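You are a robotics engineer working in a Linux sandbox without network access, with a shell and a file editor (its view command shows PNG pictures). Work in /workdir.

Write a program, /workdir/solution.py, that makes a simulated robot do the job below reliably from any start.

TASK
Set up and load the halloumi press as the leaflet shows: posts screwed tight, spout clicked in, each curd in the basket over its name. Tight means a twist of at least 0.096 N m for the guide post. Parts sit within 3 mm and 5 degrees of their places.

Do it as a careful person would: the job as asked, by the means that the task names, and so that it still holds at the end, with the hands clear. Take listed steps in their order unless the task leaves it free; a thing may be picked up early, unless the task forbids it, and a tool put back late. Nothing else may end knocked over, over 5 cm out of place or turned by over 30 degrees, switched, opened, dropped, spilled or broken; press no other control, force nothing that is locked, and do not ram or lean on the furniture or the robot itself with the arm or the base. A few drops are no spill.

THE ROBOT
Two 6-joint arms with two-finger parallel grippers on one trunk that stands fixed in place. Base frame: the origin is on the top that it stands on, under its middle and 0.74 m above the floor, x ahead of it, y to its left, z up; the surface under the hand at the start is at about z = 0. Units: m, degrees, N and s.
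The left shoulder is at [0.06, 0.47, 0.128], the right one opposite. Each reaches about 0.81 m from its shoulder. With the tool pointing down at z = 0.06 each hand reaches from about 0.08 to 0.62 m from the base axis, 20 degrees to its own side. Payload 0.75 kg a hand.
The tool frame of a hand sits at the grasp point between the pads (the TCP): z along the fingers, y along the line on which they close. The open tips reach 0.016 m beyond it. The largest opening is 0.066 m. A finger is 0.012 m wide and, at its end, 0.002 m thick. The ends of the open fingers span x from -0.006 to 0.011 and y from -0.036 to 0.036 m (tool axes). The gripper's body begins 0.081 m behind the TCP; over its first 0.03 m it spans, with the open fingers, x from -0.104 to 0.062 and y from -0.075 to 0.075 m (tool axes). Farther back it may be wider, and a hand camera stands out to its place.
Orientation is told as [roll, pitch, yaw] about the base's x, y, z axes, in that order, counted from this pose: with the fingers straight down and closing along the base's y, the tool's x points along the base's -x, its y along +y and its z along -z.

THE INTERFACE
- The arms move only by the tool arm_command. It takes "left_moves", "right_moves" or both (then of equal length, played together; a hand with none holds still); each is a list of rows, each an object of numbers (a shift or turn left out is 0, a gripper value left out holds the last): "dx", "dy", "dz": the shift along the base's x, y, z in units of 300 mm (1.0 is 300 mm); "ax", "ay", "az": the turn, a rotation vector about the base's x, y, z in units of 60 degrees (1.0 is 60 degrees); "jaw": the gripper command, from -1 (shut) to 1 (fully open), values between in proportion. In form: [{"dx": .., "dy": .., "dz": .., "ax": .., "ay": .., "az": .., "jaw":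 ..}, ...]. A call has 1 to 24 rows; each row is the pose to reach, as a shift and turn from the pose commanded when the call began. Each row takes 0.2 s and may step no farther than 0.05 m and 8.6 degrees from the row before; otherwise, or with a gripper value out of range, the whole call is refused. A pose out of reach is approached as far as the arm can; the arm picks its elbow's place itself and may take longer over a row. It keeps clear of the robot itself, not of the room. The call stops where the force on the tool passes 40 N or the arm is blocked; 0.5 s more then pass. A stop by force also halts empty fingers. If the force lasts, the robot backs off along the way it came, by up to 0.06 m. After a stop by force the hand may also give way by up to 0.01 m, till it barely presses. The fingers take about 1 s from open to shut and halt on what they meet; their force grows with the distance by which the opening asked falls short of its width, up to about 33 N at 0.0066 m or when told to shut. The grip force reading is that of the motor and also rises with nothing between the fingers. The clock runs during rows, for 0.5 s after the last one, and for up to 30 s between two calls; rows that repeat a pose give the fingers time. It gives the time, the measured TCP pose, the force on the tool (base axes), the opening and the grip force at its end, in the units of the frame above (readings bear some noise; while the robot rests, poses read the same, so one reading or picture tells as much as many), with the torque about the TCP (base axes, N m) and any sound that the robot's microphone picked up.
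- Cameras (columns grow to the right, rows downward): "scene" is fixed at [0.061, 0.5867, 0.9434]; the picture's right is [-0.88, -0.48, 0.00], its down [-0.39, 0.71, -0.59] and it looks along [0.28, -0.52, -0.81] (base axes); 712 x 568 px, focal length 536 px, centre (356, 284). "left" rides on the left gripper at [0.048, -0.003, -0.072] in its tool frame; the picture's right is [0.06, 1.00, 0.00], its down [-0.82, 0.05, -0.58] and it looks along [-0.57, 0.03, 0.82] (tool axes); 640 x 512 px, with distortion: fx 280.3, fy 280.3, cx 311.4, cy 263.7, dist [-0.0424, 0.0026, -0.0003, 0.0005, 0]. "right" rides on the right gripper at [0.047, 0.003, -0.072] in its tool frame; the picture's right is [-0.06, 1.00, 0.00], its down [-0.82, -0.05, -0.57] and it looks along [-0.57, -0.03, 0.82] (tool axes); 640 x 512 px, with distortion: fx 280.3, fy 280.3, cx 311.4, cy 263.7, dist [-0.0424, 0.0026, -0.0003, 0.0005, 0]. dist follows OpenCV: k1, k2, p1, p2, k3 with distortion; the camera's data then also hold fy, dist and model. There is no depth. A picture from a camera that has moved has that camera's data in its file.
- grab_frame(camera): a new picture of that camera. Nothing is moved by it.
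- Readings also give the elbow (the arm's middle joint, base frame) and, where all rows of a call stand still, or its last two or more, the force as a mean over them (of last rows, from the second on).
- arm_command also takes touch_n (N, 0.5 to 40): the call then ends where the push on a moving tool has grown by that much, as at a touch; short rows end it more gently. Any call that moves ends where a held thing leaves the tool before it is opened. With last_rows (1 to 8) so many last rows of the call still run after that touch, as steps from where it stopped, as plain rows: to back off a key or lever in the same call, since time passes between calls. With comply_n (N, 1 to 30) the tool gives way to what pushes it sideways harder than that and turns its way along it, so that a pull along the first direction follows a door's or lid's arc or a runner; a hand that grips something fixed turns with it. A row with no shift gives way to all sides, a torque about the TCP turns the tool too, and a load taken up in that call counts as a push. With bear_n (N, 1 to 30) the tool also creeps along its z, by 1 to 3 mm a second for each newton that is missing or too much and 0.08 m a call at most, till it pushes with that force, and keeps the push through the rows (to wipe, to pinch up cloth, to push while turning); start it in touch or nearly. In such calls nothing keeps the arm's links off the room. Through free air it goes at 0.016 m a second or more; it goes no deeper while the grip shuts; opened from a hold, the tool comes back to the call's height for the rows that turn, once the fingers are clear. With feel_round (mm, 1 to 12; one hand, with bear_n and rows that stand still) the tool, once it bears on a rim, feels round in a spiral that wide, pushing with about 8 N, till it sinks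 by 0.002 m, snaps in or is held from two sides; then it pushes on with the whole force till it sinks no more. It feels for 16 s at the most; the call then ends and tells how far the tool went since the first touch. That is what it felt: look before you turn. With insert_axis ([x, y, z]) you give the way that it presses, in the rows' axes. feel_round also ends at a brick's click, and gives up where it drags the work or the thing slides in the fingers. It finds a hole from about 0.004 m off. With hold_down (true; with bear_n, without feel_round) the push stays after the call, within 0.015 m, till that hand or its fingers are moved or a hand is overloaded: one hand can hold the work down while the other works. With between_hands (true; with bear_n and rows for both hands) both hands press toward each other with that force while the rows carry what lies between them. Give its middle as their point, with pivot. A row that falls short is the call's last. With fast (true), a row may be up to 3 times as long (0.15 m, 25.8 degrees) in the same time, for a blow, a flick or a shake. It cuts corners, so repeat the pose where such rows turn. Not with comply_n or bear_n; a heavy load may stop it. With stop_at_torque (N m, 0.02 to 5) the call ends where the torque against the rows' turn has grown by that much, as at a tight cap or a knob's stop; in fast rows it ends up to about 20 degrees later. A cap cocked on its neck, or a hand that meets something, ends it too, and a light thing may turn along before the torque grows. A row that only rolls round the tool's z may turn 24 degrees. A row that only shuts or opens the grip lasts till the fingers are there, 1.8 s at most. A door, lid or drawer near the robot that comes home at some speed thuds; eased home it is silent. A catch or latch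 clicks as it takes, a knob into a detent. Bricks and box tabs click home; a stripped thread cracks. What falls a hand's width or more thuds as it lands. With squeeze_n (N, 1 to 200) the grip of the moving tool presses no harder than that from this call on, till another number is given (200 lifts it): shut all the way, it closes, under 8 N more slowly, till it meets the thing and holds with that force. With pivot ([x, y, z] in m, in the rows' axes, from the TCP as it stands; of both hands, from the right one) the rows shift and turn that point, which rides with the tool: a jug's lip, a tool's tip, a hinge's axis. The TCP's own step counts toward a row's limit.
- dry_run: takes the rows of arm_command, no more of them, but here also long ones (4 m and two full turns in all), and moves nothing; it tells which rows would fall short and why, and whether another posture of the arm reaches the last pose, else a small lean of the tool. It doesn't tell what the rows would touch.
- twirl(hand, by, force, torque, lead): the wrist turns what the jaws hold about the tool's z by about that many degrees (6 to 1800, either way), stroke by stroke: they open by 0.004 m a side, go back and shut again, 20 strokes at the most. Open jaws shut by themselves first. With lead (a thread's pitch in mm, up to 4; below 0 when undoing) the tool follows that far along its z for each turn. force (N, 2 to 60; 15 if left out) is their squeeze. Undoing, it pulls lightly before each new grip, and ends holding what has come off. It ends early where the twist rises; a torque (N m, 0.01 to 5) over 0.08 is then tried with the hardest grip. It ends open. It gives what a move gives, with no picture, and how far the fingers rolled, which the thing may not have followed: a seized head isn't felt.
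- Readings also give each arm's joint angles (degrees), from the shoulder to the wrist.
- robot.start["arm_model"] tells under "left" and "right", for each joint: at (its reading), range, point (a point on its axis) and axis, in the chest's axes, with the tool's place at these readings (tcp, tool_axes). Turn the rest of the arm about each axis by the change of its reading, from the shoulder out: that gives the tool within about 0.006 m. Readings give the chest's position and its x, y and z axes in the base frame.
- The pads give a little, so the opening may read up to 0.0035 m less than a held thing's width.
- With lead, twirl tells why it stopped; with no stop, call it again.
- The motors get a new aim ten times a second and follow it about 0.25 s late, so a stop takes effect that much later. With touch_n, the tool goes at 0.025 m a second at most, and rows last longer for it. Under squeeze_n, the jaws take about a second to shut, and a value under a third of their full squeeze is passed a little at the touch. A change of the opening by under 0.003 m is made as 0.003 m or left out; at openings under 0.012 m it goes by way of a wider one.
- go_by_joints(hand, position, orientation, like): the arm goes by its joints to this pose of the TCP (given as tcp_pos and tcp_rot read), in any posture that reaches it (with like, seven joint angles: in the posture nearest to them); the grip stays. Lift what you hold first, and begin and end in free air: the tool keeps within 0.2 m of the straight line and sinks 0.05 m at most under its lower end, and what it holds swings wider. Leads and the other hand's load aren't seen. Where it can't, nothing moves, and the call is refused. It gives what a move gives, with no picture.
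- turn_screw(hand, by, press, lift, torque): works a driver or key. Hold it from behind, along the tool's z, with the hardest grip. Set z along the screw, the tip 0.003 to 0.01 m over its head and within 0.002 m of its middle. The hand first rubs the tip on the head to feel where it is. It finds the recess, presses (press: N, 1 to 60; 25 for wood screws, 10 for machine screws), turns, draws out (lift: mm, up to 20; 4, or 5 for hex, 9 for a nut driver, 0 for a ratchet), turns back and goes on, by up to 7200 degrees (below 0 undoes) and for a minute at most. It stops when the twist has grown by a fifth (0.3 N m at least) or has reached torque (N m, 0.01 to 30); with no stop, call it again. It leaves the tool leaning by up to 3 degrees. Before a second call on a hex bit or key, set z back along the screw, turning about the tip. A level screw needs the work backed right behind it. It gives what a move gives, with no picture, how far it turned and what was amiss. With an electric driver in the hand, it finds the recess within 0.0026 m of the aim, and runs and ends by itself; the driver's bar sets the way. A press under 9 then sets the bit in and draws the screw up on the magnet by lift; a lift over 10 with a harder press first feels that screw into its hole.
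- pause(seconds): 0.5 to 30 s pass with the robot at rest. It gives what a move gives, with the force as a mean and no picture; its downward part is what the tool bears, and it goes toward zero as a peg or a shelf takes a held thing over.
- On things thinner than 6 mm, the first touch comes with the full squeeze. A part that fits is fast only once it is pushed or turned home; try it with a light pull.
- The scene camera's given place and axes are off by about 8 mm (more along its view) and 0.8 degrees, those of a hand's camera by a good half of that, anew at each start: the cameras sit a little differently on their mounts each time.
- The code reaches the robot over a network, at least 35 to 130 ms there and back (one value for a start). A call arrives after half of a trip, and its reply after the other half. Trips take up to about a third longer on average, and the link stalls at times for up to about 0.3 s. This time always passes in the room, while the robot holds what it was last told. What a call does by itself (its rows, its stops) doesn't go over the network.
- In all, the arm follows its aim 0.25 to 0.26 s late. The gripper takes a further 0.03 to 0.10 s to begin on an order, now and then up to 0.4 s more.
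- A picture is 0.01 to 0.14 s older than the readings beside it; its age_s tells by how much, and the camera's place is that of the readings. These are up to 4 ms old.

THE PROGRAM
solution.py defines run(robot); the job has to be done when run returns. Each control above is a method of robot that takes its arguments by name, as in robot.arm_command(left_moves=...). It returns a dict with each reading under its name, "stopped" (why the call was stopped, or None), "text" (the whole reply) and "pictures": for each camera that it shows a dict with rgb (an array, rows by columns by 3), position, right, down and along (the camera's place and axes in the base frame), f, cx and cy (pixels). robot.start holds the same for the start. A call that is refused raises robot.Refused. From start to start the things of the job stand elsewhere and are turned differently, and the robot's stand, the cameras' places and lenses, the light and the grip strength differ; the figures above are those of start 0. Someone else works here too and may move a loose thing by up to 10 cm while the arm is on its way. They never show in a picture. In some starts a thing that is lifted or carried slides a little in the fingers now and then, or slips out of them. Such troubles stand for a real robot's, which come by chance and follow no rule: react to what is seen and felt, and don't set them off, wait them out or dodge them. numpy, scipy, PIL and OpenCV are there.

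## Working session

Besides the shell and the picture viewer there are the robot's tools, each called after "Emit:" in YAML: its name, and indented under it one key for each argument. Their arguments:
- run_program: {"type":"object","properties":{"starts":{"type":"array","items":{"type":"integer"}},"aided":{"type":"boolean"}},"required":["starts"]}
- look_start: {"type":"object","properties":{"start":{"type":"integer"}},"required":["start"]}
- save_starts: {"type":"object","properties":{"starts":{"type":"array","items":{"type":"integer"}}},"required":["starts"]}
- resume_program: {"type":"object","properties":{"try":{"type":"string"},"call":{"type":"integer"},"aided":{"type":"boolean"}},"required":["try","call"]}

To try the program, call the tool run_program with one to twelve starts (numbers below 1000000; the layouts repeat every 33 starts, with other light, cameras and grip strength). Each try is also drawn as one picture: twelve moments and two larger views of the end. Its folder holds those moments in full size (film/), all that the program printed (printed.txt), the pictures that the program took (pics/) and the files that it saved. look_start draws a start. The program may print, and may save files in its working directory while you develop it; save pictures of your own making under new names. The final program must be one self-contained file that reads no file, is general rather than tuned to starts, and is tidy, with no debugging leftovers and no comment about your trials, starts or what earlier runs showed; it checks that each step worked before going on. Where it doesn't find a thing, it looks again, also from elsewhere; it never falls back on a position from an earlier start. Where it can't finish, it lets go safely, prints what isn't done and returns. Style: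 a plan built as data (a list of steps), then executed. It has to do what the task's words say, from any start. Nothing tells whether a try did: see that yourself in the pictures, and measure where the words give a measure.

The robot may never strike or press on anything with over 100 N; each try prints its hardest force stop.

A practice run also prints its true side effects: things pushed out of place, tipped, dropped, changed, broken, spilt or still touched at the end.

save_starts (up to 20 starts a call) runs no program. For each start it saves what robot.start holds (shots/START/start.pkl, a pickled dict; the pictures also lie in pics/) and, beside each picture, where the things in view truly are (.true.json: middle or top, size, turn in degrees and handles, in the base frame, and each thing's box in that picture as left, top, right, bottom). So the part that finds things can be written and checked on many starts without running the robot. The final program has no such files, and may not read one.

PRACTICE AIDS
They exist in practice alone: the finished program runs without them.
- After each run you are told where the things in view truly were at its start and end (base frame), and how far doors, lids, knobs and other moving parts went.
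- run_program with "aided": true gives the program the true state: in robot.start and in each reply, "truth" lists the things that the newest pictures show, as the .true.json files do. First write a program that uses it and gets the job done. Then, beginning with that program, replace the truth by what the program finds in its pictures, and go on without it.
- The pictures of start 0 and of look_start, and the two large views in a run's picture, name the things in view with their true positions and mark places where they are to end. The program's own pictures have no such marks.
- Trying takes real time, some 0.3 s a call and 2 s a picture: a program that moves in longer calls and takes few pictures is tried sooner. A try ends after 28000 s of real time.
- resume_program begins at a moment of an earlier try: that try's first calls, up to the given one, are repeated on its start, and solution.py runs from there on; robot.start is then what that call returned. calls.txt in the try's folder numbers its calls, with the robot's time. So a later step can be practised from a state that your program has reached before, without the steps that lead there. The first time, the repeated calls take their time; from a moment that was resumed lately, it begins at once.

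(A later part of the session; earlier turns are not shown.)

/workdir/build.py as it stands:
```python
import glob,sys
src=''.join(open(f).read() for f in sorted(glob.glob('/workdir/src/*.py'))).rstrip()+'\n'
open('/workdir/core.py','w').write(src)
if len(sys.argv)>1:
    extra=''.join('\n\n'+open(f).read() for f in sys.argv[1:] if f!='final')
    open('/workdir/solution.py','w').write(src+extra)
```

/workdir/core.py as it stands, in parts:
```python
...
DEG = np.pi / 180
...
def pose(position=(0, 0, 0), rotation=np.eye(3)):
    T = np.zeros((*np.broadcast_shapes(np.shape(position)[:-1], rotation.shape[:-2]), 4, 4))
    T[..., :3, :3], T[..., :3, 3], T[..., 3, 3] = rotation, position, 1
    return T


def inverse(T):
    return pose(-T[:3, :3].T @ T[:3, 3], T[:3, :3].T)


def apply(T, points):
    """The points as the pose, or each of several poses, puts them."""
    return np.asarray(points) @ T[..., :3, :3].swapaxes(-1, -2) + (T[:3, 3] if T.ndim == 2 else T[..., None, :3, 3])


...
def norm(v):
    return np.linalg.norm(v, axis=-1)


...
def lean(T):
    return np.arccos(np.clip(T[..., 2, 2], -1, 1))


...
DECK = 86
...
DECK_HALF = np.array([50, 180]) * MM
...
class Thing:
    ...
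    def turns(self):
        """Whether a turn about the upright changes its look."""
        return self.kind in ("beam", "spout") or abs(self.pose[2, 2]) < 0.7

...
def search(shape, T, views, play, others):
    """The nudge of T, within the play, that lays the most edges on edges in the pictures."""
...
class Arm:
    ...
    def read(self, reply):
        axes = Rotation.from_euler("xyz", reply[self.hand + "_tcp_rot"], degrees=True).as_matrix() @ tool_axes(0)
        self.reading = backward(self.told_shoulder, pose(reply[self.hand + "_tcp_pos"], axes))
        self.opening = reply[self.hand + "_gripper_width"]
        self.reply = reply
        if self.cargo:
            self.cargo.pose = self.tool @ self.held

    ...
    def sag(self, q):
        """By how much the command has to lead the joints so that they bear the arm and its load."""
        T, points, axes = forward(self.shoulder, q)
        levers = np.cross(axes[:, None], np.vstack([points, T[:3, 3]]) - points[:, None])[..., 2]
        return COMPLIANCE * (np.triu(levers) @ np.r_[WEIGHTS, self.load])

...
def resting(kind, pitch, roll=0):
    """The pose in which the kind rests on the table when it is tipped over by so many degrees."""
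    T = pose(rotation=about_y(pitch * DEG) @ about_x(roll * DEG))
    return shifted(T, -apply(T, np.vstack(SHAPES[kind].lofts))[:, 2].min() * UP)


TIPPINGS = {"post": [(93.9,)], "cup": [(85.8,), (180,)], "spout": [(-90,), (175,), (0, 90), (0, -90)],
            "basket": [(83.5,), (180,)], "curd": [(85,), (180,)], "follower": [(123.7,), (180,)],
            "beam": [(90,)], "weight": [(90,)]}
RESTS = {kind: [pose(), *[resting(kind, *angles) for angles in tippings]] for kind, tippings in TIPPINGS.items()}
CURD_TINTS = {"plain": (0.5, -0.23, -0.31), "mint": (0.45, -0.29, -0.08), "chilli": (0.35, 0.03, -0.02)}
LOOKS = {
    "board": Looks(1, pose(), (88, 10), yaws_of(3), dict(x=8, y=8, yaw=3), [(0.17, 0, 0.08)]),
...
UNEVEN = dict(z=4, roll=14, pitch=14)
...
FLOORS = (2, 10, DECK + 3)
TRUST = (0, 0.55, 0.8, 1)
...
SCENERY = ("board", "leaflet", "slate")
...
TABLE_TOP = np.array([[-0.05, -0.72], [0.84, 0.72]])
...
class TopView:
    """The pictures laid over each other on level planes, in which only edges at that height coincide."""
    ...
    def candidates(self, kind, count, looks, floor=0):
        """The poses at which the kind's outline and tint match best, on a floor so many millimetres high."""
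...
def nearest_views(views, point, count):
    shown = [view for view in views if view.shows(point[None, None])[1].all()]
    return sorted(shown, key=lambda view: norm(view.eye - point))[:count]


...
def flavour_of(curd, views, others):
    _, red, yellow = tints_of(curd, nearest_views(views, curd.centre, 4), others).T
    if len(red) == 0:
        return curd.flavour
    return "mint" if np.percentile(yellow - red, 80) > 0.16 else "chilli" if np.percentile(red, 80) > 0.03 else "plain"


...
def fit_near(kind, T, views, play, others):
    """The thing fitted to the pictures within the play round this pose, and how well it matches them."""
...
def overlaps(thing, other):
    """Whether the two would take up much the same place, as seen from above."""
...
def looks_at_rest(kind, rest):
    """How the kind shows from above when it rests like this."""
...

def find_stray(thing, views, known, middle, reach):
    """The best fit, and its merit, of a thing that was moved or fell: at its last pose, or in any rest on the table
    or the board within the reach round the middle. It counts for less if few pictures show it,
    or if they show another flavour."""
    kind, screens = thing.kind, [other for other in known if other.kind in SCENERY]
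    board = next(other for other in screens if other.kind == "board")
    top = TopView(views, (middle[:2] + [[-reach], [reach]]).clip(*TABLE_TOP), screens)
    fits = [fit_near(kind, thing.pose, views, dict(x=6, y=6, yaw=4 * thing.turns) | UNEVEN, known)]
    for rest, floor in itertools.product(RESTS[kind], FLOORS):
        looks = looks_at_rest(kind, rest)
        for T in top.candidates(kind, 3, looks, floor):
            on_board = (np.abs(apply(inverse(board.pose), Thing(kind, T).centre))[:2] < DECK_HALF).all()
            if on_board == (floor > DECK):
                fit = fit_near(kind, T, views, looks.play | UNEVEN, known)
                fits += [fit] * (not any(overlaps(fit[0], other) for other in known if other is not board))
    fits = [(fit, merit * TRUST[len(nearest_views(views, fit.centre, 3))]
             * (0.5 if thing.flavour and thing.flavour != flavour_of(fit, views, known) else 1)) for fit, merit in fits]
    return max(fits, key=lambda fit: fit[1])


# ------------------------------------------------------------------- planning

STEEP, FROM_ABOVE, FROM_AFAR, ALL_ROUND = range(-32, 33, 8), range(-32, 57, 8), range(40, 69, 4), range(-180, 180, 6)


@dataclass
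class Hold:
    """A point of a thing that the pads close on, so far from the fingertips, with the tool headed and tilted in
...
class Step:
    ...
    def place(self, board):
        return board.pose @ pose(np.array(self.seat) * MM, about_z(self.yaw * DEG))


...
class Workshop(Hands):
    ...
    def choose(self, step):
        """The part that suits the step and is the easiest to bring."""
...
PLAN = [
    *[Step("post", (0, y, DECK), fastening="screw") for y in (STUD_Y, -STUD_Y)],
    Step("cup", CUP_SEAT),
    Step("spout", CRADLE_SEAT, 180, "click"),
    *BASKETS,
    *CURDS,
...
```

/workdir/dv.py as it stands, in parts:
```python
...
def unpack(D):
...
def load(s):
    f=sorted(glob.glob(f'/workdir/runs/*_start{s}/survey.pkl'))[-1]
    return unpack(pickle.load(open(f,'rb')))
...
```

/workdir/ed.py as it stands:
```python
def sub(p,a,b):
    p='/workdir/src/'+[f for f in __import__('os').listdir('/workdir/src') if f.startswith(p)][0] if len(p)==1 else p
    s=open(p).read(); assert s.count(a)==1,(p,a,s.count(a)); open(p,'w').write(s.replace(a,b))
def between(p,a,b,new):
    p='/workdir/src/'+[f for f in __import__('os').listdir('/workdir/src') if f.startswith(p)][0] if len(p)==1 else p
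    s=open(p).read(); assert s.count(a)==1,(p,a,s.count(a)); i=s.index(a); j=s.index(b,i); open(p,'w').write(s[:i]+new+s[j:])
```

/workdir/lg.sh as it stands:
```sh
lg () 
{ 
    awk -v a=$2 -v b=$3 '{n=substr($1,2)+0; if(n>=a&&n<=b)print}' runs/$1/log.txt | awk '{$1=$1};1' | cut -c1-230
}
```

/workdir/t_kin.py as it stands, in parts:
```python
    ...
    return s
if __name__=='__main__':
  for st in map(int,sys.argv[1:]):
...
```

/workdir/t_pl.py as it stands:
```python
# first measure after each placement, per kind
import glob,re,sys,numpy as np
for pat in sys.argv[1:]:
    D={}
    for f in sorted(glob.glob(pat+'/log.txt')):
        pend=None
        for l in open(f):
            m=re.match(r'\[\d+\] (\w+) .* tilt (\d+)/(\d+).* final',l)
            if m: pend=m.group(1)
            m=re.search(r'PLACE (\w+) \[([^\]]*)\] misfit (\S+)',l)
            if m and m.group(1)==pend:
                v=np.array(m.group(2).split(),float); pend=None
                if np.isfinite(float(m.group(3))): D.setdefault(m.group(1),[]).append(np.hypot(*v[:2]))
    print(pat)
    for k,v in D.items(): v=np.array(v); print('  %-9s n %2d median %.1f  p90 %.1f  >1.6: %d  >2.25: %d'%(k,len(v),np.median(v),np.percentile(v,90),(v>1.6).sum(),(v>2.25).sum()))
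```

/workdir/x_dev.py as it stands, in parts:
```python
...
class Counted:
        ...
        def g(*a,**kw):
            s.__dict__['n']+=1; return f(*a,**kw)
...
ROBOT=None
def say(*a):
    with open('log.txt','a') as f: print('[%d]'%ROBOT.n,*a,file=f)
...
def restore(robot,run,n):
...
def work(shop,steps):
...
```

```bash
cd /workdir && cat t_sl.py; cat > t_sl2.py <<'E'
import glob,re,sys,numpy as np
for d in sorted(glob.glob(sys.argv[1])):
    L=open(d+'/log.txt').read().split('\n'); big=[]; slips=[]; g=[]; kind=None
    for l in L:
        if ' tilt ' in l and 'pinch' in l: kind=l.split()[1]
        m=re.search(r'fit_in_hand (\w+) found ([\d.]+) moved \[(.*?)\]',l)
        if m:
            v=np.array(m.group(3).split(),float)
            if np.linalg.norm(v[:3])>3.2 or np.linalg.norm(v[3:])>4: big.append('%s%s(%.0f,%.0f)'%(m.group(1)[:2],l.split()[0],np.linalg.norm(v[:3]),np.linalg.norm(v[3:])))
        if 'BALK' in l and 'left the tool' in l: slips.append(kind)
        m=re.search(r'grip w ([\d.]+) f ([\d.]+)',l)
        if m and kind=='curd': g.append((float(m.group(1)),float(m.group(2))))
    print(d[5:],'slips',slips,'curd w/f',np.round(np.mean(g,0),1) if g else '','|',' '.join(big))
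E
python3 t_sl2.py 'runs/03[456]_*'
```

```text
from t_aim import *
for r in sorted(glob.glob('runs/03[345]_start*')):
    run=r.split('/')[-1]
    try: F=fits(run)
    except FileNotFoundError: continue
    f=open(r+'/drives.pkl','rb'); D=[]
    while True:
        try: D.append(pickle.load(f))
        except EOFError: break
    H=[x for x in F if x['caller']=='fit_in_hand']
    for a,b in zip(H,H[1:]):
        if b['kind']!=a['kind'] or b['n']-a['n']>14 or b['kind'] not in sys.argv[1:]: continue
        ds=[d for d in D if a['n']<d['n']<b['n'] and d['hand']==a['views'][0]['hand']]
        if not ds or any(d['caller']=='inch' for d in ds): continue
        sh=np.array([.06,.47 if ds[0]['hand']=='left' else -.47,.128]); held=inverse(a['views'][0]['tool'])@a['U']
        path=np.vstack([np.linspace(d['q0'],d['q1'],10) for d in ds]); P=forward(sh,path)[0]@held
        tw=twist_between(b['T'],b['U']); ang=norm(tw[3:])/DEG
        if ang>3 or lean(P).max()>35*DEG: print(run,b['n'],b['kind'],'turned %.1f'%ang,'shift %.1f'%(norm(tw[:3])*1e3),'max lean %.0f'%(lean(P).max()/DEG),'lean at call ends',np.round(lean(P[9::10])/DEG),'z',np.round(P[9::10,2,3]*1e3))
034_start104 slips [] curd w/f [47.4  5. ] | 
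034_start107 slips ['beam'] curd w/f [47.5  4.1] | 
034_start111 slips [] curd w/f [47.6  3.4] | cu[874](3,10)
034_start112 slips [] curd w/f [47.4  4.5] | be[1415](8,8)
034_start113 slips [] curd w/f [47.8  2.7] | 
034_start82 slips [] curd w/f  | 
034_start83 slips [] curd w/f  | 
034_start86 slips [] curd w/f [47.3  4.9] | 
034_start87 slips ['curd', 'curd'] curd w/f [47.4  3. ] | cu[1053](3,6) fo[1560](9,3) fo[1745](11,2) we[1930](7,1)
034_start91 slips [] curd w/f [47.3  4.4] | 
034_start94 slips ['post', 'curd'] curd w/f [46.8  4.4] | ba[849](5,3) cu[1042](2,4) we[1902](5,0)
034_start98 slips ['curd', 'curd', 'curd', 'curd'] curd w/f [47.4  5. ] | 
035_start104 slips [] curd w/f [47.6  3.5] | 
035_start109 slips [] curd w/f [47.5  4. ] | cu[741](6,11)
035_start113 slips [] curd w/f [47.6  4. ] | 
035_start123 slips [] curd w/f [47.5  3.4] | cu[711](4,10)
035_start127 slips [] curd w/f [47.5  4.1] | 
035_start130 slips [] curd w/f [47.3  5.5] | 
035_start131 slips [] curd w/f [47.5  3.6] | 
035_start132 slips [] curd w/f [47.4  3.8] | cu[742](5,14)
035_start140 slips [] curd w/f [47.5  3.9] | cu[773](7,22)
035_start144 slips [] curd w/f [47.2  5.1] | 
035_start82 slips [] curd w/f  | 
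035_start83 slips [] curd w/f [47.3  4.6] | 
036_start166 slips ['post'] curd w/f  | 
036_start167 slips [] curd w/f [47.2  5.7] | 
036_start168 slips [] curd w/f [47.4  4.1] | 
036_start169 slips ['curd'] curd w/f [47.4  3.1] | 
036_start171 slips [] curd w/f [47.5  3.9] | cu[552](2,5) cu[732](2,4) be[1675](5,4)
036_start172 slips [] curd w/f [47.6  3.4] | cu[433](8,0) sp[476](2,7)
036_start176 slips ['curd'] curd w/f [47.5  3.6] | 
036_start183 slips ['curd'] curd w/f [46.7  5.3] | po[269](4,4) cu[454](6,3)
036_start184 slips [] curd w/f [47.4  3.9] | 
036_start187 slips [] curd w/f [47.4  3.8] | 
036_start188 slips ['curd', 'weight'] curd w/f [46.8  5.3] | 
036_start191 slips ['curd', 'curd'] curd w/f [47.3  4.8] | cu[896](4,10) fo[1450](4,0)
```

```bash
cd /workdir && python3 t_pl.py 'runs/036_*' 2>&1 | tail -40
```

```text
runs/036_*
  post      n 22 median 0.4  p90 0.6  >1.6: 0  >2.25: 0
  cup       n 15 median 0.5  p90 1.0  >1.6: 1  >2.25: 0
  spout     n 11 median 0.1  p90 0.2  >1.6: 0  >2.25: 0
  basket    n 44 median 0.6  p90 0.9  >1.6: 1  >2.25: 0
  curd      n 50 median 0.9  p90 2.0  >1.6: 10  >2.25: 2
  follower  n 44 median 0.7  p90 1.2  >1.6: 0  >2.25: 0
  beam      n 11 median 1.0  p90 1.3  >1.6: 1  >2.25: 0
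  weight    n 23 median 1.3  p90 2.2  >1.6: 6  >2.25: 3
```

```bash
cd /workdir && . ./lg.sh; lg 036_start171 440 760 | grep -v "merit\|board found\|SAVED"; echo; lg 036_start167 420 520 | grep -v "merit\|board found\|SAVED"
```

```text
[442] settle [ 0.4 2.1 -6.2] -> [-0.4 -0.3 0.1 -0.2 0. -0. ] in 3
[448] lower to 0: 4.1 lateral [-0.5 -1.7 -0.4 -0.4 -0.3 -1.7 -0.6 -0.6 -1.3 -1.2 -1.9 -2. ] z [-0.5 -0.4 -3.7 -2.1 -4.1 -6.1] rot [ 0.2 -0. 0.3] w 49.0 f 9.6 F [-0.4 -0.5 2.4] M [-0.06, 0.0, -0.05]
[450] fit_in_hand cup found 1.00 moved [ 0. -0.2 -1. 0. 0.1 0. ]
[454] settle [ 1.1 -1.3 -9.2] -> [-0.1 0.3 0.5 -0. -0.2 0.2] in 4
[458] lower to 0: 4.5 lateral [ 0. 0.1 -0.2 -0.7 -0.7 -1.8 -0.9 -1.6] z [-1.8 -3.1 -4.5 -6.5] rot [ 0. -0. 0.2] w 48.8 f 9.2 F [-2.3 -5.2 0.7] M [0.01, -0.01, -0.04]
[460] fit_in_hand cup found 1.00 moved [ 0.2 -0.1 0. 0. 0.1 0. ]
[465] settle [-2.2 3.4 -8.8] -> [ 0.1 -0.4 -0.9 -0.2 0.1 0.2] in 5
[472] lower to 0: 4.0 lateral [-0.1 1.1 -0.7 -0.3 -1.3 -1.1 -1.9 0.2 -2. -0.9 0.2 -0.7 -2. -1.1] z [-0.9 1.2 -2.2 -1.3 -1.5 -4.6 -6. ] rot [0.2 0.1 0.3] w 48.8 f 8.2 F [ 0.3 -0.8 0.7] M [0.06, -0.1, -0.05]
[474] fit_in_hand cup found 1.00 moved [ 0.4 0. -0.9 0. 0. 0. ]
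[480] settle [ 0.9 -1.6 -10.3] -> [-0.1 0.4 1.5 0.1 -0.1 0.1] in 6 trace [-0. 1. -0.3 -0.5 -0.5 -0.8 0.8 0.3 -0.8 0. 0.7 2.1 -0.1 0.4 1.5]
[486] lower to 0: 0.5 lateral [ 0.2 -0.1 -1.1 -1.6 0.2 -0.2 -0.7 -0.8 -1.6 -2. -1. -1.8] z [-0.7 -0.7 -1.9 -3.1 -2.7 -4.5] rot [-0.4 0.2 -0.2] w 48.3 f 8.9 F [-0.2 0. 0.5] M [0.04, 0.01, -0.09]
[497] measure cup found 0.97 moved [ 1.7 0.4 4. 4.2 -8. 0. ]
[497] PLACE cup [ 1.7 0.5 4. 4.4 -7.9 0. ] misfit 1.80 board [461. 61.3] -1.31
[518] measure cup found 0.98 moved [ 1.8 0.7 3.8 4.2 -8.4 0. ]
[518] PLACE cup [ 1.8 0.8 3.8 4.4 -8.3 0. ] misfit 1.88 board [460. 61.5] -1.03
[518] TROUBLE step 2 the cup doesn't sit in its place
[518] -- free_hands
[518] -- locate_board
[534] cup [356.1 63.8 33.7] left tilt 17/8 pinch [ 0. -0. 41.] cost 4.3 -> [354.2 63.1 6.8] final
[544] sight cup found 1.00 moved [ 0. 0.1 0.6 -0. 0. 0. ]
[546] settle [ 1.2 0.8 -0.2] -> [-0.5 0.5 -0.3 0.1 0.5 0.1] in 1
[547] sight cup found 0.97 moved [-0.2 -0. 0.2 -0. 0. 0. ]
[549] settle [-0.1 -2.2 -0.8] -> [-0.3 0.2 -0.8 0. -0. 0.2] in 1
[550] grip w 50.0 f 9.0 F [ 0.3 -0.4 -0.6] M [-0.12, 0.05, 0.01]
[552] fit_in_hand cup found 0.97 moved [-2.1 0.7 0.5 1.1 -4.5 1. ]
[552] clarity 6.4
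[555] fit_in_hand cup found 0.98 moved [ 0.9 0.2 -0.2 0.1 0.3 0. ]
[556] settle [ -1.7 -2. -10.5] -> [-0.2 -0. -0.3 -0. 0.1 -0.1] in 1
[563] lower to 0: 0.9 lateral [-0.9 1.6 0.3 1. -0.3 1.3 0.2 0.2 -0. 0.3 -1.4 0.3 -1.2 0.8] z [-0.3 -0.1 -0.3 -1.1 -2.5 -3.5 -4.9] rot [ 0.4 0.2 -0. ] w 49.2 f 9.3 F [ 0.8 -0.8 3.9] M [0.17, 0.04, -0.06]
[576] measure cup found 0.97 moved [ 0.3 -0.3 3.2 -0.6 -8.4 -0. ]
[576] PLACE cup [ 0.3 -0.3 3.2 -0.5 -8.4 -0. ] misfit 1.68 board [459.2 60.5] -1.17
[598] measure cup found 0.96 moved [ 0.2 -0.3 3.4 -0.8 -8.2 0. ]
[598] PLACE cup [ 0.2 -0.3 3.4 -0.6 -8.2 0. ] misfit 1.64 board [458.8 61.3] -1.31
[598] TROUBLE step 2 the cup doesn't sit in its place
[598] -- free_hands
[598] -- locate_board
[614] cup [354.9 62.8 33.5] left tilt 1/8 pinch [ 0. 0. 41.] cost 4.1 -> [354.7 63.1 7.1] final
[624] sight cup found 1.00 moved [ 0.1 1.3 1.1 -0. -0. -0. ]
[625] settle [ 0.5 0. -0.3] -> [ 0.5 0. -0.3 -0.1 -0.2 -0.1] in 0
[626] sight cup found 1.00 moved [ 0.3 0.1 0.1 0. -0. 0. ]
[628] settle [ 0.3 -0.1 -2.3] -> [-0.2 0.5 -0.9 0.2 0.1 0.1] in 1
[629] grip w 49.8 f 9.2 F [0.3 0.3 0.5] M [-0.13, 0.0, 0.02]
[631] fit_in_hand cup found 0.99 moved [ 0.1 0.3 -0.1 0. -0.2 0. ]
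[631] clarity 6.1
[637] fit_in_hand cup found 0.96 moved [0.1 0.6 0.1 0.1 0.2 0. ]
[642] settle [-0.7 -0.5 -9.8] -> [ 0.8 -0.2 -0.1 -0.1 -0.2 0.1] in 5
[646] lower to 0: 2.9 lateral [-0.8 0.2 -0.5 0.4 -0.8 0.6 -2.2 1.5] z [-0.3 -1.2 -3.2 -4.9] rot [0.6 0.2 0.2] w 48.8 f 8.5 F [ 2. -3.1 4.6] M [0.14, 0.08, -0.02]
[648] fit_in_hand cup found 1.00 moved [ 0.3 0. -2.6 -0.1 -2.8 -0. ]
[650] settle [ 1.1 -1.3 -11.8] -> [-0.2 -0.4 0.4 -0.2 -0. -0. ] in 2
[655] lower to 0: 5.0 lateral [-0.2 -0.3 -0.7 1.8 -0.5 1.2 -0.4 0.6 -0.6 1.4] z [-0.4 -3.8 -3.6 -3.6 -5. ] rot [-0.2 -0.1 -0. ] w 48.5 f 9.9 F [-1.2 1. 3. ] M [0.19, 0.03, -0.04]
[657] fit_in_hand cup found 0.99 moved [-0.3 0.1 -0.5 -0.1 -0. 0. ]
[660] settle [ -1.8 2.3 -11.1] -> [-0.2 0.1 -0.4 0.1 0.1 0.2] in 3
[665] lower to 0: -1.6 lateral [-0.6 -0.2 -0.2 0. -1.4 -0.2 -2.8 -0. -2.7 0.7] z [-0.1 -2.1 -3.7 -4.6 -2.4] rot [ 0.5 -0.1 0.1] w 48.1 f 8.0 F [ 3.5 -3.2 0.6] M [0.14, -0.04, -0.03]
[678] measure cup found 0.98 moved [-0.3 0.1 3.1 -1.5 6.9 0. ]
[678] PLACE cup [-0.3 0.1 3.1 -1.7 6.8 0. ] misfit 1.40 board [459.8 61.5] -1.33
[697] measure cup found 0.94 moved [-0.5 0. 3.3 -1.7 7.2 -0. ]
[697] PLACE cup [-0.5 -0. 3.3 -1.9 7.1 -0. ] misfit 1.47 board [458.7 61.4] -1.47
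[697] TROUBLE step 2 the cup doesn't sit in its place
[697] -- free_hands
[697] -- locate_board
[713] cup [354.3 63.3 33.2] left tilt 2/8 pinch [ 0. -0. 41.] cost 4.2 -> [354.7 63.3 6.9] final
[724] sight cup found 0.99 moved [-0.5 -0.1 1.2 -0. 0. -0. ]
[726] settle [-0.6 1.6 -1.1] -> [-0.4 0.2 0.6 -0.2 0.2 0. ] in 1
[727] sight cup found 0.93 moved [ 0.1 -0.2 -0. 0. -0. -0. ]
[729] settle [ 0.7 -0.2 -1.6] -> [ 0.2 -0.4 0.2 -0.2 -0.2 -0. ] in 1
[730] grip w 48.8 f 8.5 F [0. 1.6 0.2] M [-0.14, -0.04, 0.06]
[732] fit_in_hand cup found 0.99 moved [-1.6 0.7 0.8 0. -4.2 0. ]
[732] clarity 6.7
[735] fit_in_hand cup found 1.00 moved [ 0.5 0.1 -0.1 0.1 0.2 0. ]
[737] settle [ -2.3 0.5 -10.9] -> [ 0.4 0. 0.7 0.1 -0.2 -0.1] in 2
[741] lower to 0: 3.4 lateral [ 0.4 0.7 0.6 -0.4 0.2 0.1 -0.1 0.5] z [ 0.4 -2.4 -3.4 -5.4] rot [-0.1 -0.3 -0. ] w 48.8 f 8.4 F [-1.2 1.5 2.8] M [0.21, -0.04, 0.06]
[743] fit_in_hand cup found 1.00 moved [-0.2 0. -0.3 0. -0.2 0. ]
[749] settle [ 1.1 0.4 -9. ] -> [ 0.4 -0.5 0.3 -0.1 -0.2 -0.1] in 6 trace [ 0.7 -0.1 -0.2 0.5 -1.2 0.5 1. -0.6 0.2 -1. 1.4 -0.5 0.4 -0.5 0.3]
[755] lower to 0: 3.7 lateral [ 0.1 0.4 -1.2 0.7 -0.8 -0.6 -0.8 0.7 -1.5 0.7 -1.7 1.2] z [-0.1 -2.5 -2.4 -2.3 -4.1 -5.7] rot [0.7 0.3 0. ] w 48.6 f 8.4 F [-0.7 1.4 4. ] M [0.01, -0.13, 0.06]
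[757] fit_in_hand cup found 1.00 moved [ 0.4 0. -0.7 0. 0.1 0. ]

[424] lower to 0: 3.3 lateral [-0.3 0.9 0.5 -0.6 0.5 -0.2 0.3 0.2 -0.4 0.7] z [ 0.2 -1.3 -1.4 -3.4 -5.3] rot [-0.3 0.3 -0. ] w 48.9 f 8.2 F [-1.2 0.5 3.1] M [0.08, 0.06, -0.05]
[426] fit_in_hand cup found 0.99 moved [-0.9 0.1 0.3 -0. -0.4 0. ]
[429] settle [ 0.9 0.7 -9.8] -> [ 0.3 0. 0. 0.2 -0. 0.2] in 3
[435] lower to 0: 1.2 lateral [ 0.4 -1.1 0.2 -0.7 -0.5 0.7 -0.3 0.4 -0.2 1.4 0.9 1.6] z [-1.4 -0.9 -2. -3.2 -3.9 -5.2] rot [-0.2 -0.1 -0.1] w 48.6 f 7.9 F [-1.7 0.6 3.2] M [0.09, 0.06, 0.0]
[448] measure cup found 0.99 moved [ 0.3 0.1 3.2 2.5 -6.9 -0. ]
[448] PLACE cup [ 0.3 0.1 3.2 2.2 -7.1 -0. ] misfit 1.48 board [447.1 12.4] 3.10
[471] measure cup found 0.96 moved [ 0.3 0. 3.2 2.2 -7. -0. ]
[471] PLACE cup [ 0.3 0. 3.2 1.9 -7.1 -0. ] misfit 1.46 board [446.5 12.4] 3.05
[471] TROUBLE step 2 the cup doesn't sit in its place
[471] -- free_hands
[471] -- locate_board
[488] cup [343. 6.5 34.4] left tilt 15/8 pinch [ 0. -0. 41.] cost 4.3 -> [342.7 6.4 8.2] final
[497] sight cup found 1.00 moved [-0.1 0. -0.4 0. -0. -0. ]
[498] settle [ 0.7 -0.1 -0.2] -> [ 0.7 -0.1 -0.2 0. -0.2 -0.1] in 0
[499] sight cup found 1.00 moved [0.6 0.3 0.2 0. 0. 0. ]
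[502] settle [ 0.7 -1.2 0.2] -> [-0.1 0.5 0.1 0.2 0.2 0. ] in 2
[503] grip w 48.9 f 7.9 F [-0.1 -0.7 -0.4] M [-0.04, -0.06, 0.03]
[505] fit_in_hand cup found 0.98 moved [-1.4 0.3 -0.6 0.1 0.2 0. ]
[505] clarity 6.2
[508] fit_in_hand cup found 1.00 moved [ 0.1 -0.1 0.1 0.1 0. 0. ]
[515] settle [ -0.2 -2.3 -12. ] -> [-0.7 0.3 -0.1 -0.2 0.3 0. ] in 7 trace [-0.7 1.3 1. 0.8 -1.1 0.6 -0.3 0.9 -0.1 0.6 -0.6 -0.2 -0.7 1.3 -0.4 -0.7 0.3 -0.1]
```

```bash
cd /workdir
python3 - <<'E'
from ed import *
sub('f','''RESTS = {kind: [pose(), *[resting(kind, *angles) for angles in tippings]] for kind, tippings in TIPPINGS.items()}
''','''RESTS = {kind: [pose(), *[resting(kind, *angles) for angles in tippings]] for kind, tippings in TIPPINGS.items()}
PROPPED = {kind: [resting(kind, pitch) for pitch in (25, 45, 65)] for kind in RESTS} | {"beam": [resting("beam", 0, 20)]}
''')
between('f','def find_stray(','XXXX','') if False else None
s=open('src/f_finding.py').read()
i=s.index('def find_stray(')
s=s[:i]+'''def find_stray(thing, views, known, middle, reach):
    """The best fit, and its merit, of a thing that was moved or fell: at its last pose, or within the reach round
    the middle, on the table or the board, in any rest or else propped up by something.
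    It counts for less if few pictures show it, or if they show another flavour."""
    kind, screens = thing.kind, [other for other in known if other.kind in SCENERY]
    board = next(other for other in screens if other.kind == "board")
    top = TopView(views, (middle[:2] + [[-reach], [reach]]).clip(*TABLE_TOP), screens)

    def rated(fit, merit):
        alien = thing.flavour and thing.flavour != flavour_of(fit, views, known)
        return fit, merit * TRUST[len(nearest_views(views, fit.centre, 3))] * (0.5 if alien else 1)

    fits = [rated(*fit_near(kind, thing.pose, views, dict(x=6, y=6, yaw=4 * thing.turns) | UNEVEN, known))]
    for rests in (RESTS[kind], PROPPED[kind]):
        for rest, floor in itertools.product(rests, FLOORS):
            looks = looks_at_rest(kind, rest)
            for T in top.candidates(kind, 3, looks, floor):
                on_board = (np.abs(apply(inverse(board.pose), Thing(kind, T).centre))[:2] < DECK_HALF).all()
                if on_board == (floor > DECK):
                    fit, merit = fit_near(kind, T, views, looks.play | UNEVEN, known)
                    if not any(overlaps(fit, other) for other in known if other is not board):
                        fits.append(rated(fit, merit))
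        best = max(fits, key=lambda option: option[1])
        if best[1] > 0.8:
            break
    return best
'''
open('src/f_finding.py','w').write(s)
sub('c','abs(self.pose[2, 2]) < 0.7','abs(self.pose[2, 2]) < 0.95')
E
python3 build.py && awk 'length>120' core.py; tail -c 300 src/f_finding.py | cat -A | tail -3; head -c 100 src/g_planning.py | cat -A | head -4
cat > t_prop.py <<'E'
from dv import *
import sys,re
def get(f):
    D=pickle.load(open(f,'rb')); arms,views=unpack(D)
    return D,views,Thing(**D['thing']),[Thing(**k) for k in D['known']]
if __name__=='__main__':
    for f in sorted(sum([glob.glob(a) for a in sys.argv[1:]],[])):
        D,views,t,known=get(f); t0=time.time(); n=int(f[-8:-4])
        if D.get('reach',1)>=0.2 and t.kind!='beam': continue
        old=[' '.join(l.split()[5:]) for l in open(f.rsplit('/',1)[0]+'/log.txt') if l.startswith('[%d]'%n) and 'stray' in l]
        g,m=find_stray(t,views,known,D['middle'],D['reach'])
        print(f[5:].replace('/stray','')[:-4],t.kind,'old',old[0] if old else '','| new %.2f'%m,np.round(g.centre*1e3),'lean %.0f'%(lean(g.pose)/DEG),'%.0fs'%(time.time()-t0),flush=True)
E
(python3 t_prop.py 'runs/036_*/stray*.pkl' > o1.txt 2>&1 &) ; python3 t_prop.py 'runs/03[45]_*/stray*.pkl' 'runs/033_start7*/stray*.pkl' > o2.txt 2>&1; sleep 20; cat o1.txt o2.txt
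```

```text
PROPPED = {kind: [resting(kind, pitch) for pitch in (25, 45, 65)] for kind in RESTS} | {"beam": [resting("beam", 0, 20)]}
        if best[1] > 0.8:$
            break$
    return best$
$
$
# ------------------------------------------------------------------- planning$
$
036_start166_0257 post old merit 0.64 [399.8 225.1 26.5] lean 96 | new 1.09 [383. 198.  59.] lean 40 32s
036_start166_0316 post old merit 0.34 [423.3 168.6 102.4] lean 100 | new 0.99 [383. 199.  59.] lean 40 29s
036_start166_0378 post old merit 0.31 [406.6 205.4 17.5] lean 86 | new 0.51 [380. 199.  55.] lean 38 26s
036_start166_0408 post old merit 0.26 [353.3 203.9 60. ] lean 10 | new 0.46 [410. 182.  53.] lean 77 26s
036_start166_0523 post old merit 0.32 [ 804.2 -113.6 11.9] lean 92 | new 0.32 [ 804. -114.   12.] lean 92 18s
036_start166_0601 post old merit 0.30 [437.8 -68.6 24.3] lean 80 | new 0.36 [409. -35.  53.] lean 45 27s
036_start166_0652 post old merit 0.57 [405.7 192.5 27.8] lean 92 | new 0.83 [384. 199.  59.] lean 40 25s
036_start166_0776 post old merit 0.38 [408.5 194.3 25.1] lean 88 | new 0.90 [384. 193.  59.] lean 41 24s
036_start166_0815 post old merit 0.37 [422.9 111.1 97.4] lean 79 | new 1.00 [384. 193.  59.] lean 40 28s
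036_start166_0856 post old merit 0.26 [513.4 111.2 106.7] lean 82 | new 0.94 [383. 194.  57.] lean 41 33s
036_start166_0915 post old merit 0.34 [403.8 192.2 32.6] lean 118 | new 0.56 [381. 186.  57.] lean 44 32s
036_start166_0988 post old merit 0.28 [ 804.4 -109.8 11.7] lean 90 | new 0.28 [ 804. -110.   12.] lean 90 21s
036_start166_1084 post old merit 0.34 [404.9 181.6 27.4] lean 90 | new 0.71 [382. 184.  60.] lean 42 31s
036_start166_1124 post old merit 0.44 [492.8 179.2 106.6] lean 93 | new 0.98 [381. 184.  58.] lean 42 30s
036_start168_0318 post old merit 0.79 [248.1 2. 14.8] lean 94 | new 0.79 [248.   2.  15.] lean 94 32s
036_start169_0774 curd old merit 0.97 [ 439.4 -232.7 27.7] lean 18 | new 0.97 [ 439. -233.   28.] lean 18 7s
036_start172_0912 curd old merit 1.06 [ 714.2 -195.7 23.3] lean 1 | new 1.06 [ 714. -196.   23.] lean 1 7s
036_start176_0742 curd old merit 0.71 [ 292.5 -175.9 22.9] lean 1 | new 0.71 [ 292. -176.   23.] lean 1 12s
036_start183_0819 curd old merit 0.92 [299.1 236.6 24.6] lean 180 | new 0.92 [299. 237.  25.] lean 180 4s
036_start187_1227 follower old merit 0.87 [275.1 322.8 17. ] lean 0 | new 0.87 [275. 323.  17.] lean 0 3s
033_start74_0449 post old merit 0.61 [ 49.4 -206.1 11. ] lean 94 | new 0.61 [  49. -206.   11.] lean 94 24s
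033_start74_0485 post old merit 0.59 [ 48.8 -206. 13.7] lean 93 | new 0.59 [  49. -206.   14.] lean 93 24s
033_start74_0522 post old merit 0.76 [ 47.9 -206.5 13.6] lean 94 | new 0.76 [  48. -207.   14.] lean 94 24s
033_start74_0803 spout old merit 0.98 [238.2 256. 8.6] lean 0 | new 0.98 [238. 256.   9.] lean 0 10s
033_start74_1497 curd old merit 0.78 [ 539.8 -217.3 29.9] lean 82 | new 0.78 [ 540. -217.   30.] lean 82 19s
033_start76_1480 weight old merit 0.75 [ 218.3 -440.9 14.5] lean 1 | new 0.75 [ 218. -441.   15.] lean 1 11s
033_start78_0226 post old merit 0.71 [529.6 127.1 10.3] lean 95 | new 0.71 [530. 127.  10.] lean 95 29s
034_start107_1476 beam old merit 0.76 [169.4 -35.6 28. ] lean 1 | new 0.76 [169. -36.  28.] lean 1 32s
034_start107_1496 beam old merit 0.63 [170.3 -36.7 28.6] lean 1 | new 0.63 [170. -37.  29.] lean 1 32s
034_start107_1518 beam old merit 0.78 [169.5 -36.3 27.6] lean 1 | new 0.78 [170. -36.  28.] lean 1 32s
034_start107_1536 beam old merit 0.81 [169.8 -36.7 28. ] lean 1 | new 0.81 [170. -37.  28.] lean 1 10s
034_start112_0618 basket old merit 0.98 [444.9 461.7 19.6] lean 1 | new 0.98 [445. 462.  20.] lean 1 6s
034_start82_0662 basket old merit 1.02 [766.2 215.3 20.3] lean 0 | new 1.02 [766. 215.  20.] lean 0 6s
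034_start83_0411 post old merit 0.90 [ 600.2 -433.2 14.4] lean 93 | new 0.90 [ 600. -433.   14.] lean 93 4s
034_start87_0669 basket old merit 1.02 [529. 312.3 16.7] lean 1 | new 1.02 [529. 312.  17.] lean 1 7s
034_start87_1194 curd old merit 0.64 [ 492.1 -142.2 112.6] lean 10 | new 0.64 [ 492. -142.  113.] lean 10 29s
034_start87_1304 curd old merit 0.67 [ 272.1 -166.6 24.3] lean 80 | new 0.67 [ 272. -167.   24.] lean 80 25s
034_start94_0137 post old merit 0.94 [ 440.9 -373.5 14.9] lean 94 | new 0.94 [ 441. -374.   15.] lean 94 4s
034_start94_0226 post old merit 0.68 [162.2 87.7 11.8] lean 94 | new 0.68 [162.  88.  12.] lean 94 24s
034_start94_1010 curd old merit 0.79 [ 410.9 -181.7 30.4] lean 85 | new 0.79 [ 411. -182.   30.] lean 85 21s
034_start98_0792 curd old merit 1.05 [ 604.7 -473.7 21. ] lean 1 | new 1.05 [ 605. -474.   21.] lean 1 6s
034_start98_0867 curd old merit 1.01 [ 519. -387.3 21.3] lean 0 | new 1.01 [ 519. -387.   21.] lean 0 6s
034_start98_1067 curd old merit 1.06 [ 607.2 -337.7 21.8] lean 1 | new 1.06 [ 607. -338.   22.] lean 1 7s
034_start98_1204 curd old merit 0.88 [ 419.2 -361. 21.4] lean 1 | new 0.88 [ 419. -361.   21.] lean 1 6s
035_start109_0926 curd old merit 0.90 [ 601.2 -387.3 23.3] lean 2 | new 0.90 [ 601. -387.   23.] lean 2 6s
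035_start131_0623 basket old merit 0.93 [344.4 190.4 19.2] lean 1 | new 0.93 [344. 190.  19.] lean 1 6s
035_start132_1259 follower old merit 0.94 [500.1 299.7 17. ] lean 0 | new 0.94 [500. 300.  17.] lean 0 5s
035_start144_1060 follower old merit 1.02 [541.9 471.4 13.6] lean 1 | new 1.02 [542. 471.  14.] lean 1 5s
035_start82_0654 basket old merit 1.06 [793.1 226.1 19.5] lean 1 | new 1.06 [793. 226.  20.] lean 1 7s
035_start83_0932 curd old merit 0.81 [261.9 -91.5 26.3] lean 1 | new 0.81 [262. -91.  26.] lean 1 9s
```

```bash
cd /workdir && python3 - <<'E'
from ed import *
sub('f','''PROPPED = {kind: [resting(kind, pitch) for pitch in (25, 45, 65)] for kind in RESTS} | {"beam": [resting("beam", 0, 20)]}
''','''PROPPED = {kind: [resting(kind, 0, 20)] if kind == "beam" else [resting(kind, pitch) for pitch in (25, 45, 65)]
           for kind in RESTS}
''')
E
sed -n '/^_stray=find_stray/,/^    return f,m/p' x_e2.py > x_e3.py
cat >> x_e3.py <<'E'
def run(robot):
    shop=restore(robot,'036_start166',76); ROBOT.__dict__['n']=136
    for a in shop.arms: a.command=a.reading+a.sag(a.reading); a.jaw=a.opening; a.view=None
    step=PLAN[0]; post=shop.parts[step]=shop.choose(step); say('post was',post.centre*1e3)
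    post.pose=step.place(shop.board); post.lost=True
    work(shop,[0])
E
python3 build.py x_dev.py x_e3.py; . ./lg.sh; lg 036_start166 76 136 | grep "tilt"; sed -n '134,137p' runs/036_start166/calls.txt
```

```text
[76] post [ 555.9 -318.6 13.6] right tilt 35/60 pinch [-0. 0. 45.] cost 11.9 -> [270. 55. 0.]
[104] post [270.4 56.3 63.6] left tilt 12/12 pinch [ 0. -0. 45.] cost 4.2 -> [466.6 215.7 86.9] final
134 392.0 s arm_command
135 393.6 s arm_command
136 393.7 s grab_frame
137 398.4 s arm_command
```

Emit:
resume_program:
  try: "036_start166"
  call: 136
  aided: true

```text
start 166: the program ran to its end; ended at 926 s after 196 calls; force stops 0; side effects: none; picture: runs/037_start166/film.png
truly, at the start (base frame, m): draining board middle [0.437, 0.057, 0.048], turned -87.0 degrees; whey cup middle [0.283, -0.1, 0.023], turned -100.0 degrees; rush basket middle [0.342, 0.306, 0.018], turned -139.0 degrees; plain curd middle [0.278, -0.189, 0.028], turned 23.0 degrees; curd follower middle [0.273, 0.394, 0.015], turned 154.0 degrees; rush basket middle [0.556, 0.487, 0.018], turned 112.0 degrees; mint curd middle [0.109, -0.135, 0.022], turned -20.0 degrees; curd follower middle [0.191, 0.302, 0.015], turned 118.0 degrees; rush basket middle [0.46, 0.319, 0.018], turned 70.0 degrees; plain curd middle [0.551, -0.199, 0.028], turned -87.0 degrees; curd follower middle [0.247, 0.496, 0.015], turned 71.0 degrees; rush basket middle [0.54, 0.295, 0.018], turned -90.0 degrees; chilli curd middle [0.713, -0.363, 0.022], turned -91.0 degrees; curd follower middle [0.663, 0.344, 0.015], turned 114.0 degrees; press beam middle [0.196, 0.036, 0.028], turned -93.0 degrees; press weight middle [0.274, -0.437, 0.015], turned 158.0 degrees
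truly, at the end (base frame, m): draining board middle [0.439, 0.062, 0.048], turned -88.0 degrees; whey cup middle [0.283, -0.1, 0.023], turned -100.0 degrees; rush basket middle [0.342, 0.306, 0.018], turned -139.0 degrees; plain curd middle [0.278, -0.189, 0.028], turned 23.0 degrees; curd follower middle [0.273, 0.394, 0.015], turned 154.0 degrees; rush basket middle [0.556, 0.487, 0.018], turned 112.0 degrees; mint curd middle [0.109, -0.135, 0.022], turned -20.0 degrees; curd follower middle [0.191, 0.302, 0.015], turned 118.0 degrees; rush basket middle [0.46, 0.319, 0.018], turned 70.0 degrees; plain curd middle [0.551, -0.199, 0.028], turned -87.0 degrees; curd follower middle [0.247, 0.496, 0.015], turned 71.0 degrees; rush basket middle [0.54, 0.295, 0.018], turned -90.0 degrees; chilli curd middle [0.713, -0.363, 0.022], turned -91.0 degrees; curd follower middle [0.663, 0.344, 0.015], turned 114.0 degrees; press beam middle [0.196, 0.036, 0.028], turned -93.0 degrees; press weight middle [0.274, -0.437, 0.015], turned 158.0 degrees
[329] DONE
```

```bash
cd /workdir && . ./lg.sh; lg 037_start166 0 400 | grep -v "merit 0\|merit 1\|board found\|SAVED\|stroke Mz\|settle" | head -50; lg 037_start166 0 400 | grep "stray\|stroke Mz" | tail -12
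```

```text
[136] post was [ 555.9 -318.6 13.6]
[136] === STEP 0 post friction [0.32, 0.25, 0.17, 0.05, 0.08, 0.03] [0.27, 0.21, 0.1, 0.03, 0.08, 0.09]
[136] -- find_again post
[177] post [383.6 198.9 58.8] left tilt 4/36 pinch [ 0. -0. 45.] cost 5.3 -> [466.6 215.7 86.9] final
[185] sight post found 0.90 moved [-0.2 -0.9 1. 0. -0. -0.2]
[188] sight post found 0.88 moved [-0.1 -0.1 -0.4 0. 0. -0. ]
[191] grip w 16.8 f 32.9 F [-0.7 0.6 0.3] M [-0.01, 0.08, -0.04]
[193] fit_in_hand post found 0.95 moved [ 2.2 0.2 -1.9 0. -0.1 0. ]
[193] clarity 3.7
[199] fit_in_hand post found 0.95 moved [-0.2 0.1 -0.1 0. 0.2 0. ]
[206] lower to 0: 6.7 lateral [ 0.2 0.1 0.3 -0.2 -0.2 0.2] z [-1.3 -1.5 -5.3] rot [ 0.6 0.2 -0.2] w 16.8 f 32.7 F [-2.1 1.1 2. ] M [0.06, -0.01, 0.02]
[214] sight post found 0.85 moved [-0.2 -0.6 -3.3 0. -0. 0. ]
[218] sight post found 0.83 moved [-0.1 0.2 0.1 0. -0. 0. ]
[220] sight post found 0.88 moved [-0.1 0. 0.6 0. 0. -0. ]
[222] sight post found 0.73 moved [-0. 0.2 0.1 0. 0. -0. ]
[224] sight post found 0.72 moved [ 0.5 -0.2 0.4 0. 0. 0. ]
[226] sight post found 0.81 moved [ 0. -0. 0.1 0. -0. -0. ]
[228] sight post found 0.81 moved [ 0.4 0.5 0.6 0. 0. -0. ]
[230] sight post found 0.78 moved [-0. -0.6 0.3 0. 0. -0. ]
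[232] sight post found 0.69 moved [ 0.5 -0.4 -0.3 0. 0. -0. ]
[236] sight post found 0.81 moved [-1.4 0.3 -1.6 0. -0. 0. ]
[239] grip w 16.8 f 32.9 F [-6.2 3.9 0.3] M [-0.01, -0.18, 0.0]
[251] sight post found 0.86 moved [ 0.2 1.1 -0.9 0. -0. 0. ]
[256] grip w 16.8 f 32.9 F [ 2.6 -2.6 0.3] M [0.05, -0.02, 0.02]
[268] sight post found 0.86 moved [ 1.1 1. -0.8 0. -0. 0. ]
[273] grip w 16.8 f 33.2 F [-1.6 1.2 -0.6] M [0.04, -0.04, 0.03]
[285] sight post found 0.85 moved [ 0.4 1.1 -1. 0. -0. 0. ]
[287] grip w 16.8 f 32.4 F [-1.3 0.6 -0.2] M [0.04, 0.03, 0.02]
[299] sight post found 0.86 moved [ 1.2 0.5 -0.8 0. -0. 0. ]
[300] grip w 16.8 f 33.2 F [-3.4 2.7 -0.7] M [-0.02, -0.1, -0.03]
[309] -- locate_board
[329] measure post found 0.93 moved [-0.4 -0.3 0.1 0.5 -0.2 -0. ]
[329] PLACE post [-0.4 -0.3 0.1 0.5 -0.2 -0. ] misfit 0.17 board [476.6 62.9] 2.36
[329] DONE
[329] -- stand_down
[329] -- free_hands
[329] -- free_hands
[289] stroke Mz 0.13 w 16.8 off [0.8 0.2 0.2]
[290] stroke Mz 0.13 w 16.8 off [ 1.5 0.4 -0.1]
[291] stroke Mz 0.12 w 16.8 off [ 0.3 -0.1 1.1]
[292] stroke Mz 0.14 w 16.8 off [ 0.1 -0.3 1.1]
[293] stroke Mz 0.12 w 16.8 off [-0.2 -0.3 1.7]
[294] stroke Mz 0.08 w 16.8 off [-0.1 -0.5 2. ]
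[301] stroke Mz 0.12 w 16.8 off [ 0. -0.1 -0.7]
[302] stroke Mz 0.12 w 16.8 off [-0.1 0.2 -0.3]
[303] stroke Mz 0.12 w 16.8 off [ 1.3 -0.1 -0.1]
[304] stroke Mz 0.23 w 16.8 off [0.5 0.7 0.5]
[305] stroke Mz 0.20 w 16.8 off [1.4 1.5 0.4]
[306] stroke Mz 0.25 w 16.8 off [1.7 1.1 0.4]
```

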